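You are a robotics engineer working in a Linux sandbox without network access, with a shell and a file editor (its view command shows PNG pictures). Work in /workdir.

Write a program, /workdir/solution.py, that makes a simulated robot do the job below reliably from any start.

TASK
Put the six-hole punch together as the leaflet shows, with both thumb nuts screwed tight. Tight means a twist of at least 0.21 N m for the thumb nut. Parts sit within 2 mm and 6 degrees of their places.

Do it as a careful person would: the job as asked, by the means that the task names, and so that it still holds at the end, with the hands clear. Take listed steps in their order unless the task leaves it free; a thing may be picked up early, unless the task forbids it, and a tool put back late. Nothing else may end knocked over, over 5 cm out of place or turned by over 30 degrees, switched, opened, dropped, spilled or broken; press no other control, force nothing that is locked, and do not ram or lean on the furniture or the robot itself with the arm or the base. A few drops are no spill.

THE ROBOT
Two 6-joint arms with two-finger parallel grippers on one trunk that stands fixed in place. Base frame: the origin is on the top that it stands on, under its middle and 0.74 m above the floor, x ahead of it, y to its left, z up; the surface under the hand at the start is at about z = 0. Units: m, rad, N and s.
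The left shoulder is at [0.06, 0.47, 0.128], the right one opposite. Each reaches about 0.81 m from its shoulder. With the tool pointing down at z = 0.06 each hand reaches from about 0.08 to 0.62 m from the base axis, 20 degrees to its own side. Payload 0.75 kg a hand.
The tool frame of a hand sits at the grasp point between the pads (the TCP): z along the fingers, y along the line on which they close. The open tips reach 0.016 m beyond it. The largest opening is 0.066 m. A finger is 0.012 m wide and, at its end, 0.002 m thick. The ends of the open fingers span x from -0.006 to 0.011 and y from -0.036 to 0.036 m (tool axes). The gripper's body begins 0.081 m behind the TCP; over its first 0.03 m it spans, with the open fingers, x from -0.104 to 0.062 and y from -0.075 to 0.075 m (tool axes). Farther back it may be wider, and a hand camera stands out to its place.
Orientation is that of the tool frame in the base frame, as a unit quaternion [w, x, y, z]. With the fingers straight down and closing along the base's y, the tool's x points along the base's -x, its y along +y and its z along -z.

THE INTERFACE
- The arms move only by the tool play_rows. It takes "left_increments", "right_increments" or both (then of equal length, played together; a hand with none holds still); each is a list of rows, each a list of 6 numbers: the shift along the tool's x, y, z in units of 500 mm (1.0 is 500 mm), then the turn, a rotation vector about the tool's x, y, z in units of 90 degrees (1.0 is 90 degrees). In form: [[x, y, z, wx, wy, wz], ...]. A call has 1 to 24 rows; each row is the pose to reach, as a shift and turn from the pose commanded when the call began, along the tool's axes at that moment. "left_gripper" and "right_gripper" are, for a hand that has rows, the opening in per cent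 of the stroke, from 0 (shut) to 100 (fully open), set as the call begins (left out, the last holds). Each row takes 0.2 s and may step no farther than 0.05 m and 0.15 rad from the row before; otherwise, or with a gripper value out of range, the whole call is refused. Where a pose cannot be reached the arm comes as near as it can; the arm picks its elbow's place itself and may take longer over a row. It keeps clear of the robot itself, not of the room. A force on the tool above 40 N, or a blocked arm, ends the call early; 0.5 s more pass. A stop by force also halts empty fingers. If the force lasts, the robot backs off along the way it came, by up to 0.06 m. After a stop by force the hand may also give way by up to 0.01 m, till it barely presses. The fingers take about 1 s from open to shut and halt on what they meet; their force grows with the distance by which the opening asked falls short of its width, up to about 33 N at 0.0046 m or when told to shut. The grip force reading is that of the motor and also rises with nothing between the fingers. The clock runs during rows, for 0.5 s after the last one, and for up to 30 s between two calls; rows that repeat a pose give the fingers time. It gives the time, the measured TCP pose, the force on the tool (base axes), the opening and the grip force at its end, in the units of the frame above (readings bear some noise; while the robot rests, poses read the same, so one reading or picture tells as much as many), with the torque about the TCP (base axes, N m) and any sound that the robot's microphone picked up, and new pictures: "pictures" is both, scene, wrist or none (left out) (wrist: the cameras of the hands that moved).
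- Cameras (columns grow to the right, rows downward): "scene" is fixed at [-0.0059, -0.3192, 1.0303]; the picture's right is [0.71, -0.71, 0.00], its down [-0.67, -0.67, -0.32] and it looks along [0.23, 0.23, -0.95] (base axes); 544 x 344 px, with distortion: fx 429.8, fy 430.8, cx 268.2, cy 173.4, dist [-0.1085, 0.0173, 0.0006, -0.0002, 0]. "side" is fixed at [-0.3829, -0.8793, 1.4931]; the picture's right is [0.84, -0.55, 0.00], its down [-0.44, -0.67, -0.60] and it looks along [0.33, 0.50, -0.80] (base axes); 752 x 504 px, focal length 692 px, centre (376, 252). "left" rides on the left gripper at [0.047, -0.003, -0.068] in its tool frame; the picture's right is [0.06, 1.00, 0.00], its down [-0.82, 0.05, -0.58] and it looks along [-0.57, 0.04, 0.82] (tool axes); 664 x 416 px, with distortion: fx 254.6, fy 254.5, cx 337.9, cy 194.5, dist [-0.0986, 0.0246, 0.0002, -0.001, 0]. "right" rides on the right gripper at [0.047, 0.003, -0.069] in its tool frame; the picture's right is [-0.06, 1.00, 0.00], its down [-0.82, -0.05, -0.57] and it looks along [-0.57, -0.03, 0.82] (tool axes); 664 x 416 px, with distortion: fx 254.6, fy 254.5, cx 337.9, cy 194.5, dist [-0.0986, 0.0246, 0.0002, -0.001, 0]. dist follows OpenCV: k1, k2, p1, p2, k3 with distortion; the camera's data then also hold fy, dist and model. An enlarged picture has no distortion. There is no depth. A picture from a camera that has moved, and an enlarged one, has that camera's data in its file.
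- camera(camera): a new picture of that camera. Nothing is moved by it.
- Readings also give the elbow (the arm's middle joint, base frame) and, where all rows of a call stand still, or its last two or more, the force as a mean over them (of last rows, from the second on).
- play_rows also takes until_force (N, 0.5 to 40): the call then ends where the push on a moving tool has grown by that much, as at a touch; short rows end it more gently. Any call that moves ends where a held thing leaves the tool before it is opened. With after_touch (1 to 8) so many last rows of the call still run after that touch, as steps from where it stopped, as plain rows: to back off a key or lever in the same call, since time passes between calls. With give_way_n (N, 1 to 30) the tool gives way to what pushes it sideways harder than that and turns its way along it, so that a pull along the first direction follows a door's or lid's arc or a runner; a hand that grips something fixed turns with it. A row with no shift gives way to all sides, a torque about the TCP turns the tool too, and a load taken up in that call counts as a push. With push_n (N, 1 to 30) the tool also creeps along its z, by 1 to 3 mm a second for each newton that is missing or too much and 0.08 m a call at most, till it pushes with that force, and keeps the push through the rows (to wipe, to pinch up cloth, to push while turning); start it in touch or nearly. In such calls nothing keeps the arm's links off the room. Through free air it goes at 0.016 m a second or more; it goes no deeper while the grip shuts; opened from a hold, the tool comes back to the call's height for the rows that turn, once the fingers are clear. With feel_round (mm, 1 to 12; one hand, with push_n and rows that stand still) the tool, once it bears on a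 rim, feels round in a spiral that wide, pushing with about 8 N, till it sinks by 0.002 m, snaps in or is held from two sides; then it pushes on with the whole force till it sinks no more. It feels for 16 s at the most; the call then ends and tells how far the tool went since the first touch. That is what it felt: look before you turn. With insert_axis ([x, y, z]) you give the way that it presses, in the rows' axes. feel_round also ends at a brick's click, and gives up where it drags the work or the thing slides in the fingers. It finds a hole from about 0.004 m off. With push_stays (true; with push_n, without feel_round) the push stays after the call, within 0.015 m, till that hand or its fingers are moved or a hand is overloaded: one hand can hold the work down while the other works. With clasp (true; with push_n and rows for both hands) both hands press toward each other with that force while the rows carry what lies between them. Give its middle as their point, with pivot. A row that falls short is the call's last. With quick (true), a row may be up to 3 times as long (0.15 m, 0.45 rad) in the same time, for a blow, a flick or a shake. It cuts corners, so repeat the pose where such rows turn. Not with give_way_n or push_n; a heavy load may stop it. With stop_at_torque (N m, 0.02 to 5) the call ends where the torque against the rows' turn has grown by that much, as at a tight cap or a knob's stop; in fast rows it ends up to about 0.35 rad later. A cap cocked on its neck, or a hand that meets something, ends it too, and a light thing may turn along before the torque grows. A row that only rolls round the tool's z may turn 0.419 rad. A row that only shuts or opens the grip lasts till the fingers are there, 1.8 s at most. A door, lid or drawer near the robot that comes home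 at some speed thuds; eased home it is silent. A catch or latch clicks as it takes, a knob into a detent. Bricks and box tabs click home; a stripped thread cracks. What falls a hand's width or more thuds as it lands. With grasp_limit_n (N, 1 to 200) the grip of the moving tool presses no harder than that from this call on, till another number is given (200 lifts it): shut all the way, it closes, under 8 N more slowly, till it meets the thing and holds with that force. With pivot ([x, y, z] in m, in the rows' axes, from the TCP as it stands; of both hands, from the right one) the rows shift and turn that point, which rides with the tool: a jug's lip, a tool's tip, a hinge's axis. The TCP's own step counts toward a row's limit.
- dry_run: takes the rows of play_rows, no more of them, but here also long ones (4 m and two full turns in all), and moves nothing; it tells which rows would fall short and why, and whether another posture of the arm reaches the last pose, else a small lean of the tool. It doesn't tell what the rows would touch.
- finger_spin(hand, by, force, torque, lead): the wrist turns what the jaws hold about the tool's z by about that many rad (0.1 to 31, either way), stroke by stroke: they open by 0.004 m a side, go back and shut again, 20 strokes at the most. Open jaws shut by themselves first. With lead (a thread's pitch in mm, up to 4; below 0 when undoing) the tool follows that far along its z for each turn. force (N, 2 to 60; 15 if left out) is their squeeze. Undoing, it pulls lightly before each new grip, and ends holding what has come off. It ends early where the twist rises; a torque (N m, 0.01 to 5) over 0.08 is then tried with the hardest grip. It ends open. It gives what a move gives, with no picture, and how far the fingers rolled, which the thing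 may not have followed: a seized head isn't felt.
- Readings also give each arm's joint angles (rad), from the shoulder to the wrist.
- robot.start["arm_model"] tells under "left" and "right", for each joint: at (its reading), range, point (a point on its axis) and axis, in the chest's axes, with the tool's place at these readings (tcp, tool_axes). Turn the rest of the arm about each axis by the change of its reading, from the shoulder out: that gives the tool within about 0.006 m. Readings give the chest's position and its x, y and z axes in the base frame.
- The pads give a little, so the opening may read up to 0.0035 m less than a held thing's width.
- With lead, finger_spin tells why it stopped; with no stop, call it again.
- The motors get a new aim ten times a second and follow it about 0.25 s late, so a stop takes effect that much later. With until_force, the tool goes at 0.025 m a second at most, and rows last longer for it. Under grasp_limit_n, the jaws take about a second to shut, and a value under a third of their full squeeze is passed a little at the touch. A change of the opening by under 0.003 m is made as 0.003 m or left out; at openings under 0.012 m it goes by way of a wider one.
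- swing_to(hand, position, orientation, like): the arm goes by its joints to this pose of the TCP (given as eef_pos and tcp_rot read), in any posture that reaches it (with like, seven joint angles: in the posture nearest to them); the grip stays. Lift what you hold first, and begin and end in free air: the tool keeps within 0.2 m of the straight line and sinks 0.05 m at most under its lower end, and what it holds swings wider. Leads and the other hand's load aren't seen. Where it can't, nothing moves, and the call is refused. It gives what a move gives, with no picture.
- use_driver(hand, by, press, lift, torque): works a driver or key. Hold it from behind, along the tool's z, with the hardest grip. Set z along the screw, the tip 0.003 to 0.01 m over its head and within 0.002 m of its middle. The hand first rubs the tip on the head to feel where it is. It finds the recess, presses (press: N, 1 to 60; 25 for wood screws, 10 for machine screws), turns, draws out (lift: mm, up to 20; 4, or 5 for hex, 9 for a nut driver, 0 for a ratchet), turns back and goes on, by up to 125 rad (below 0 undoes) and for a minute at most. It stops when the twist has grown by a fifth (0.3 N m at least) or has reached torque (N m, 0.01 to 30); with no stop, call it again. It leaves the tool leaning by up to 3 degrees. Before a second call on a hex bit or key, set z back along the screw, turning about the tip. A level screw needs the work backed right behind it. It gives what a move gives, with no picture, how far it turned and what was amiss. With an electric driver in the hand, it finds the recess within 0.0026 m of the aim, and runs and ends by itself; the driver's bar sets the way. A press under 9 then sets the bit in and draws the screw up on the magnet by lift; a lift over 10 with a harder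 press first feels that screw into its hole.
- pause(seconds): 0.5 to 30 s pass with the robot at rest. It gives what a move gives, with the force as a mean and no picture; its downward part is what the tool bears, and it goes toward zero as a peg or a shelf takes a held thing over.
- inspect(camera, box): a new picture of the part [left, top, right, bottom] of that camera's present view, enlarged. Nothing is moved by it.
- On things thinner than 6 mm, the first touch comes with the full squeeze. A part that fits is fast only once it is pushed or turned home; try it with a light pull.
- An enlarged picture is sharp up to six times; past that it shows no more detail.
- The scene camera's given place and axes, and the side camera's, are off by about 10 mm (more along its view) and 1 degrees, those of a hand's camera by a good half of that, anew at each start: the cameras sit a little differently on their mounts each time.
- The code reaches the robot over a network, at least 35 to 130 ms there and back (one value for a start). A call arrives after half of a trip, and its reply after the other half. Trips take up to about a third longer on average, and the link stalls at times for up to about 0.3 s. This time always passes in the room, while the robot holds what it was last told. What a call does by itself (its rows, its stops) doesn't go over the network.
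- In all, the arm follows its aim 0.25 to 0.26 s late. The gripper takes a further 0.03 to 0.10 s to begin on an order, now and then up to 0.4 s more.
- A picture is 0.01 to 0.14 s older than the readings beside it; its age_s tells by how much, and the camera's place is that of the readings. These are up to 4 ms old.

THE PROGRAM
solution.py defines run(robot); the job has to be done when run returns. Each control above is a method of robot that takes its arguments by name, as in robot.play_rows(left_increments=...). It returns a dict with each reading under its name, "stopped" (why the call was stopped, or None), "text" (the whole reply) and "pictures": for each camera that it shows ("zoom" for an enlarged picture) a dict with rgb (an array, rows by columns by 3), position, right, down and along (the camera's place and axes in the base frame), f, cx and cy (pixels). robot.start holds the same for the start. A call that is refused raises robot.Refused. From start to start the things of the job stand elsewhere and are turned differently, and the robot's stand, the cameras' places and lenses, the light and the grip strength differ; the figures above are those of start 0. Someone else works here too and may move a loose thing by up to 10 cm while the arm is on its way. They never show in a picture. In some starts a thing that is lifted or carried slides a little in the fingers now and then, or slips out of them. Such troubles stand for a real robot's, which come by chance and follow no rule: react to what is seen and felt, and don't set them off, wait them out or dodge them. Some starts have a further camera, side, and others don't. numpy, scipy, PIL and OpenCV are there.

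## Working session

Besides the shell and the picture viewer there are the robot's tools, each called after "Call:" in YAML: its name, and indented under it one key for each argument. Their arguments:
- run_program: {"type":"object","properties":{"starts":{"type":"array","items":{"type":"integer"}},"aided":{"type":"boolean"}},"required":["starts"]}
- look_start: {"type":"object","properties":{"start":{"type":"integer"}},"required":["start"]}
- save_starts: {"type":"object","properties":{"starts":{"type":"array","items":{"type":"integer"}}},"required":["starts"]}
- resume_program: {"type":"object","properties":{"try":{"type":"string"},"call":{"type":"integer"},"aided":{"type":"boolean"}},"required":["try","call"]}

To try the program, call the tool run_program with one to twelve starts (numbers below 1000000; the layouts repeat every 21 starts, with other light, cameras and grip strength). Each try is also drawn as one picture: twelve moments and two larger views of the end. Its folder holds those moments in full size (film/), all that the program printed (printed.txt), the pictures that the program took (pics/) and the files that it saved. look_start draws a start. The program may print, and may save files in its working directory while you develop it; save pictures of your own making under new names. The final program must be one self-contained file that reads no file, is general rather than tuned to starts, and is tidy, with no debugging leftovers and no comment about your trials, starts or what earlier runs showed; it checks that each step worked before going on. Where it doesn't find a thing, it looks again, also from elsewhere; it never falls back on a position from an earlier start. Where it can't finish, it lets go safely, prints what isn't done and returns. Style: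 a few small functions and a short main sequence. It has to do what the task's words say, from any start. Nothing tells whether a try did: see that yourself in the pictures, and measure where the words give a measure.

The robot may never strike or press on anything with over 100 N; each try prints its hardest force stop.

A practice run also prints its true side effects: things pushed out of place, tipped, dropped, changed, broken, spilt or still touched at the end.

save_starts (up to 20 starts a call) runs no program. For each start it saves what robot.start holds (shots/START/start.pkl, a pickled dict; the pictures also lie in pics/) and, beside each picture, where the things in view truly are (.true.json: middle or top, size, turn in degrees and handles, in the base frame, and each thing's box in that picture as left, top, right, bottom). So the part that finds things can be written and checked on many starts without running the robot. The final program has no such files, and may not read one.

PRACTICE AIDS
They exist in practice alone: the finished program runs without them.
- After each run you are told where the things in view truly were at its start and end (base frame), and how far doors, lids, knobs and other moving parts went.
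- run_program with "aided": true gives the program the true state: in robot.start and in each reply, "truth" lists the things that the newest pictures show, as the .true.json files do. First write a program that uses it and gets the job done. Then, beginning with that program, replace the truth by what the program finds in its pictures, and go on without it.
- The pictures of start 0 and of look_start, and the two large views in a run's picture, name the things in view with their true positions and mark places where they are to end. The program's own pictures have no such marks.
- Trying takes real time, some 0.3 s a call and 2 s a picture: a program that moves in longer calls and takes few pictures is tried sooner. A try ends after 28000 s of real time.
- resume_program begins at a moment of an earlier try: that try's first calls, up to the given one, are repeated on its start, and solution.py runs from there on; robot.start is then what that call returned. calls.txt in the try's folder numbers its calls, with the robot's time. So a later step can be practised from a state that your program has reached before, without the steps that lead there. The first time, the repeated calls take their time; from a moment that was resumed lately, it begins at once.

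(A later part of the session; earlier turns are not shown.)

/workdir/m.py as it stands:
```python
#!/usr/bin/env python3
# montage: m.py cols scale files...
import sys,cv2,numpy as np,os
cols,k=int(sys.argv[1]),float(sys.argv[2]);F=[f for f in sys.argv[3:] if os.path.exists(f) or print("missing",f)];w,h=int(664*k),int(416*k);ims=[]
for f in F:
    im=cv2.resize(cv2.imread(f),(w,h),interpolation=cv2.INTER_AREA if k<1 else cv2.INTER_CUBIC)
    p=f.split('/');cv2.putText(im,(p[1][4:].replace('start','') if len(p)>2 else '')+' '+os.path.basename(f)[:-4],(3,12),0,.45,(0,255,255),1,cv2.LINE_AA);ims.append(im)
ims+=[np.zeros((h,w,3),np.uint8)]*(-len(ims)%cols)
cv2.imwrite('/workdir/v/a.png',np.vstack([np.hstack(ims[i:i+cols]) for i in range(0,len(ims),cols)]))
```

View /workdir/v/a.png

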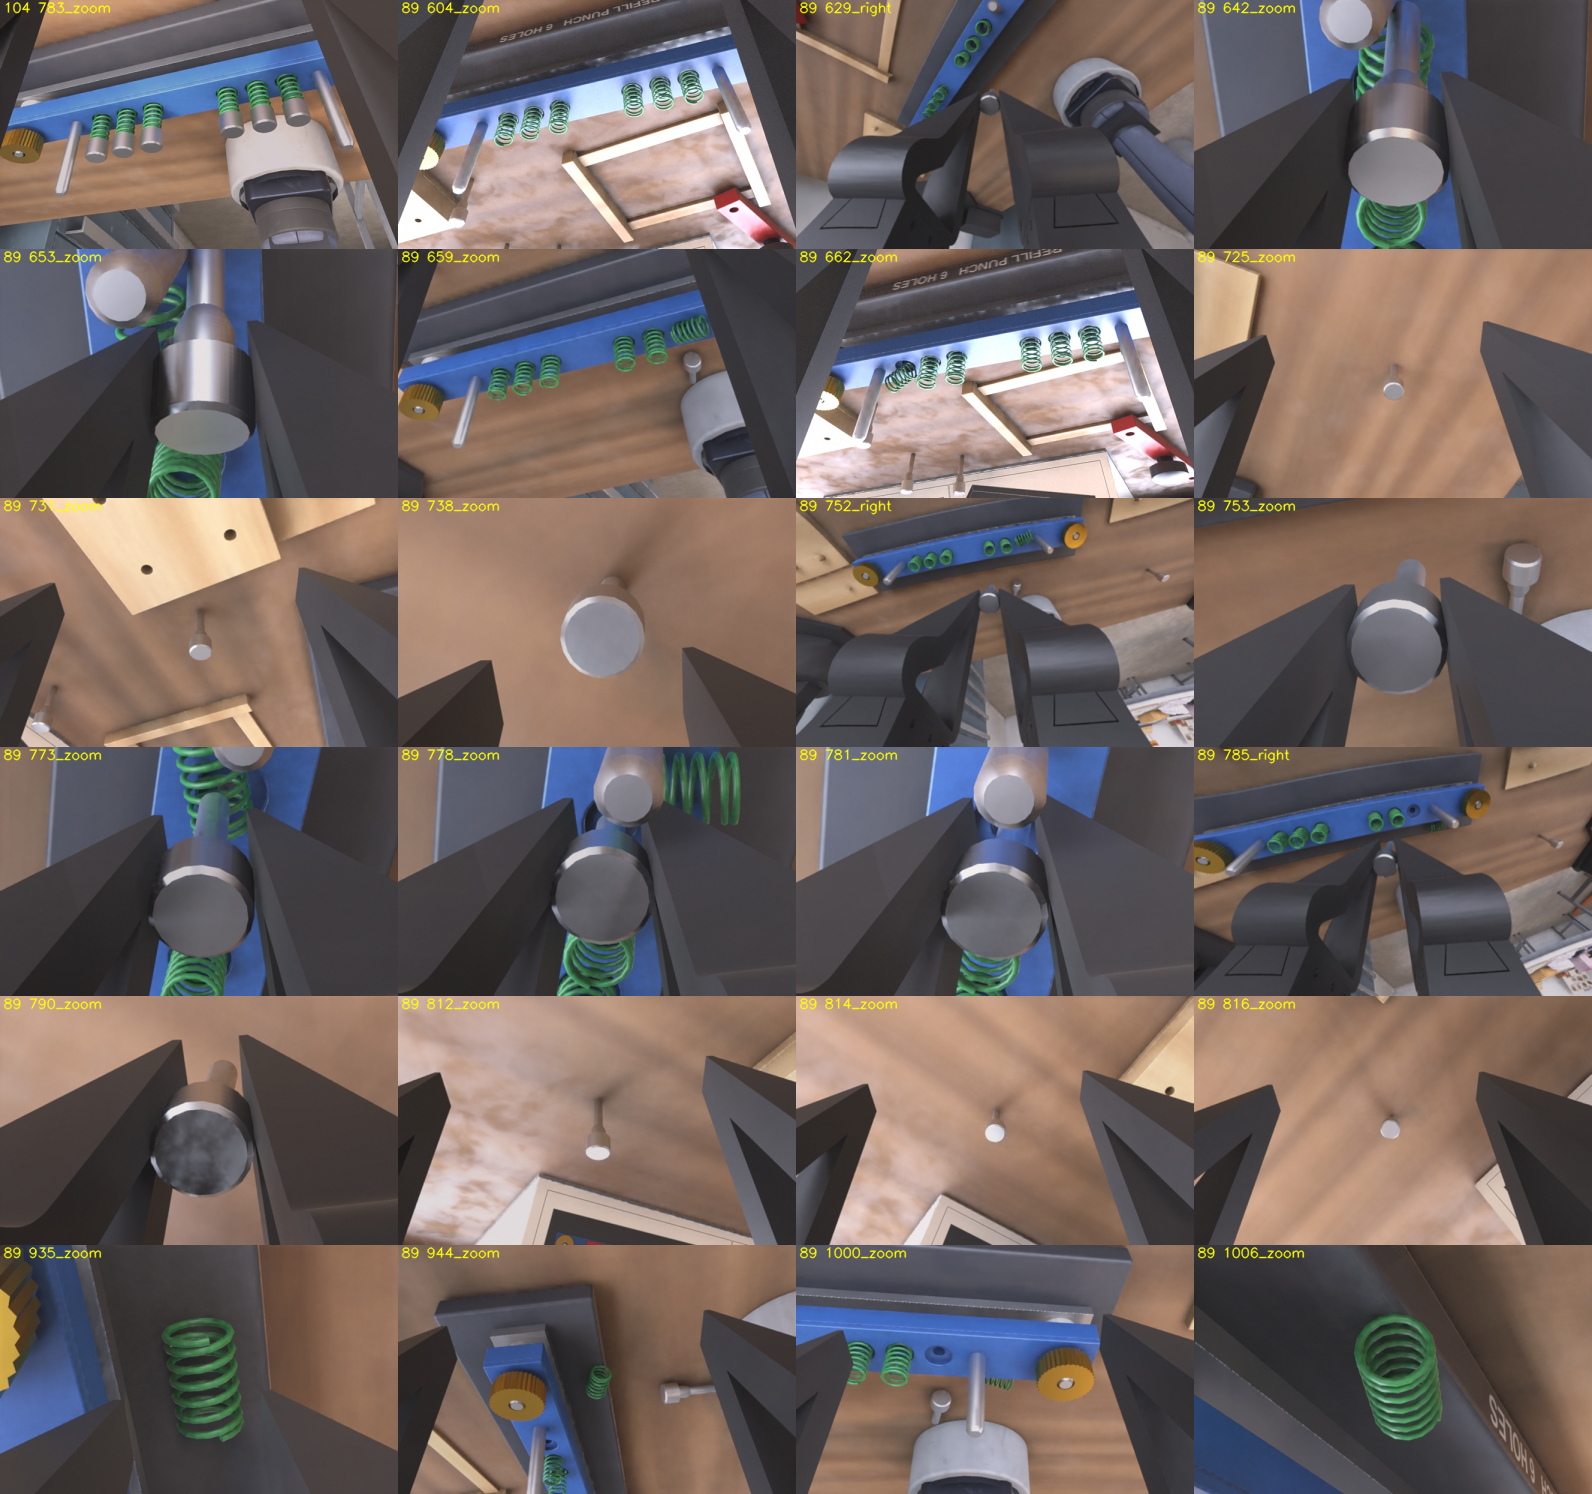

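```bash
cd /workdir; P=runs/021_start89/pics; Q=runs/021_start97/pics; ls $Q | grep png | sort -n | awk -F_ '$1>=495 && $1<=516 || $1>=600 && $1<=622 || $1>=850 && $1<=875 || $1>=1085 && $1<=1105 {printf "%s%s ",$1,substr($2,1,1)}'; echo
pick(){ ls $1 | grep zoom.png | sort -n | awk -F_ -v a=$2 -v n=$3 -v d=$1 '$1>a && c<n {c++; print d"/"$0}'; }
./m.py 5 .48 $P/{630,642,644,646,649}_zoom.png $(pick $Q 501 5) $(pick $Q 604 5) $(pick $Q 854 5) $(pick $Q 1088 5); cp v/a.png v/b.png
python3 - <<'EOF'
import glob,os,cv2,numpy as np
tiles=[]
for d in sorted(glob.glob('runs/021_start*'),key=lambda d:int(d.split('start')[1])):
    fs=sorted((f for f in glob.glob(d+'/pics/*.png') if 'zoom' not in f),key=lambda f:int(os.path.basename(f).split('_')[0]))
    im=cv2.resize(cv2.imread(fs[-1]),(531,333),interpolation=cv2.INTER_AREA)[:260].copy()
    cv2.putText(im,d.split('start')[1]+' '+os.path.basename(fs[-1])[:-4],(3,14),0,.5,(0,255,255),1,cv2.LINE_AA);tiles.append(im)
cv2.imwrite('v/a.png',np.vstack([np.hstack(tiles[i:i+3]) for i in range(0,12,3)]))
EOF
```

```text
501l 502z 507z 510z 514z 516z 604l 605z 611z 615z 619z 621z 854l 855z 866z 869z 875z 1088l 1089z 1097z 1100z 1104z 
```

View /workdir/v/b.png

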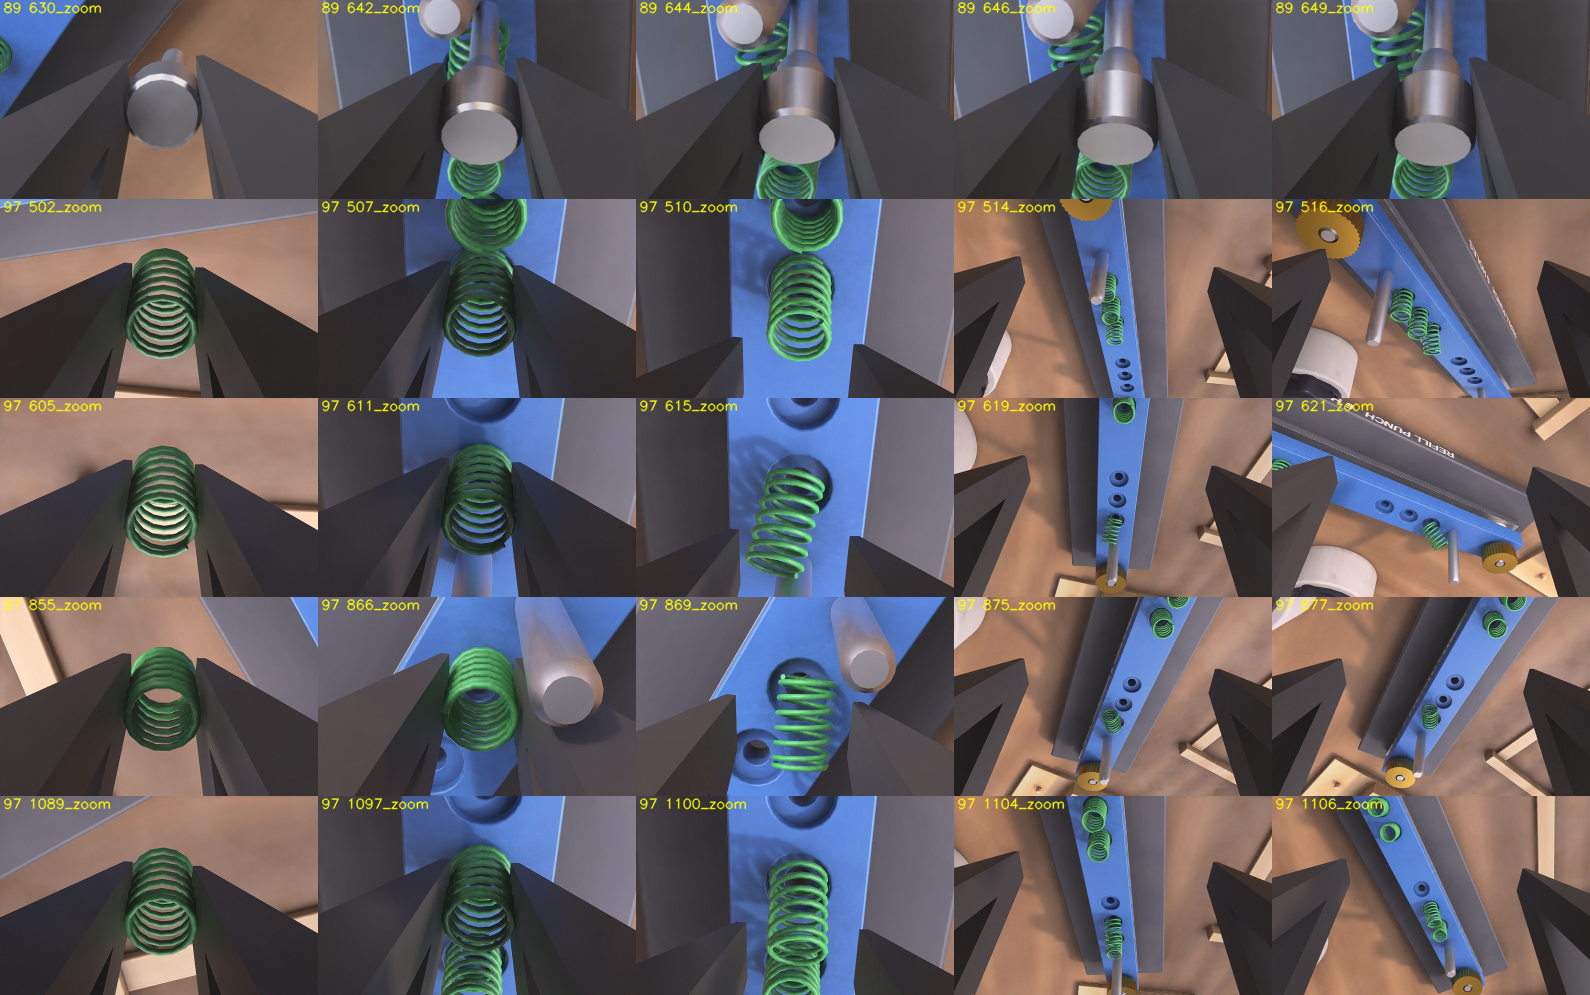

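View /workdir/v/a.png

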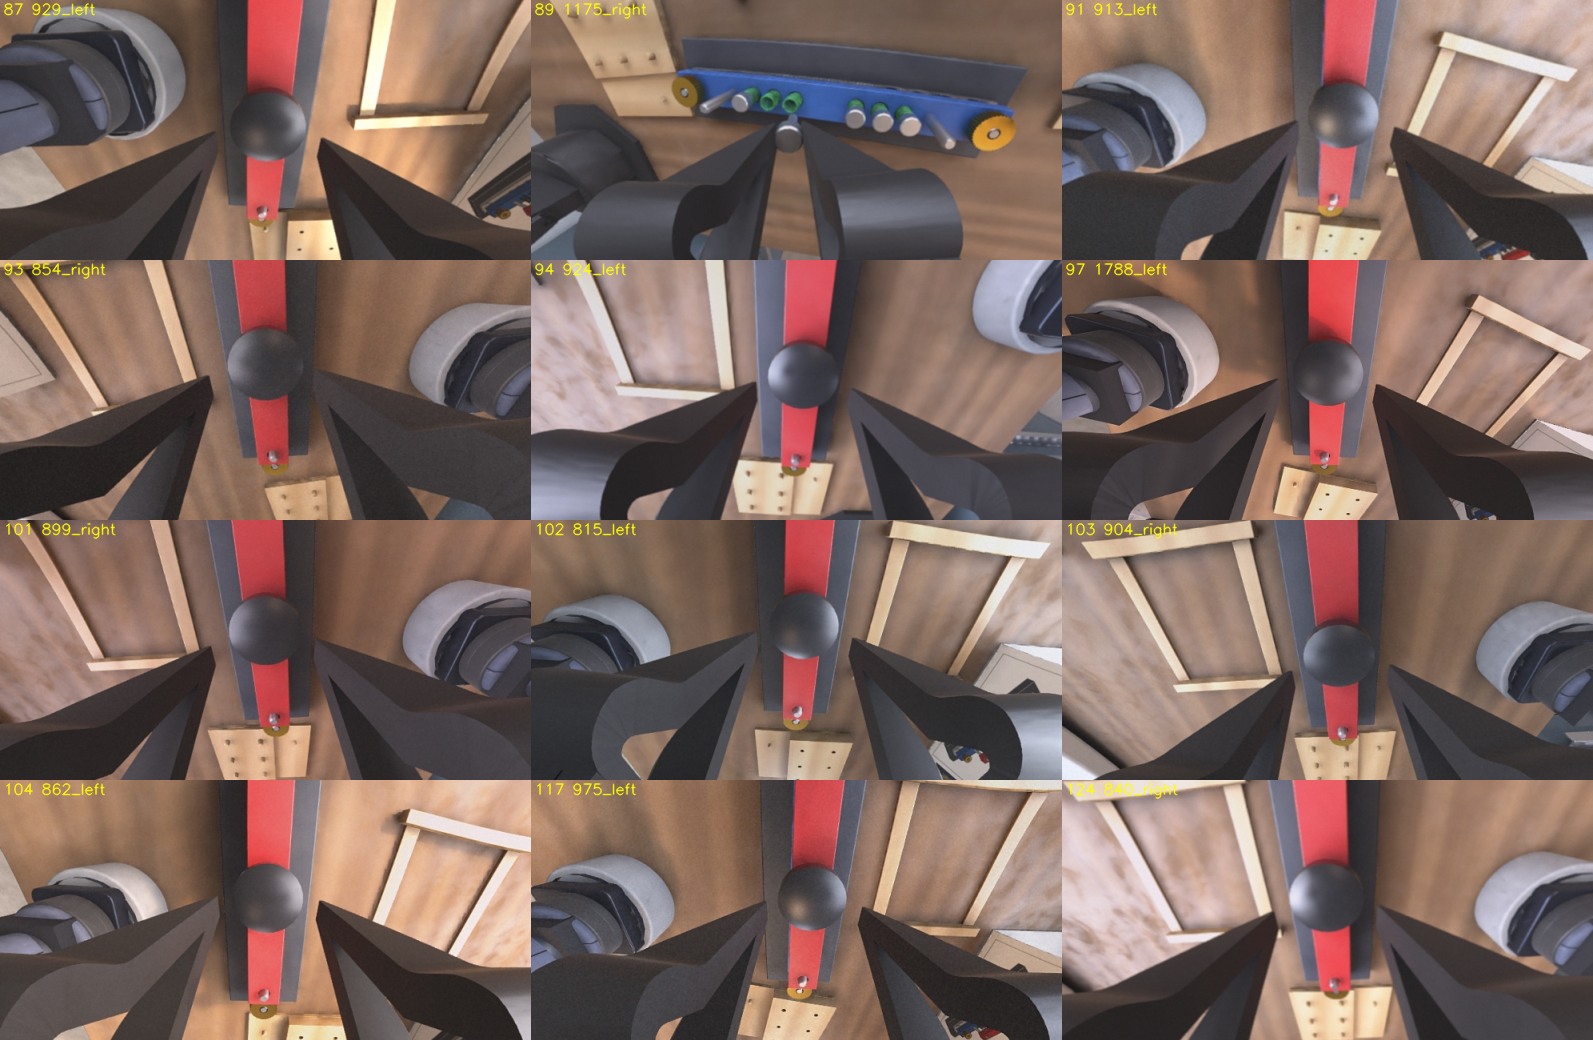

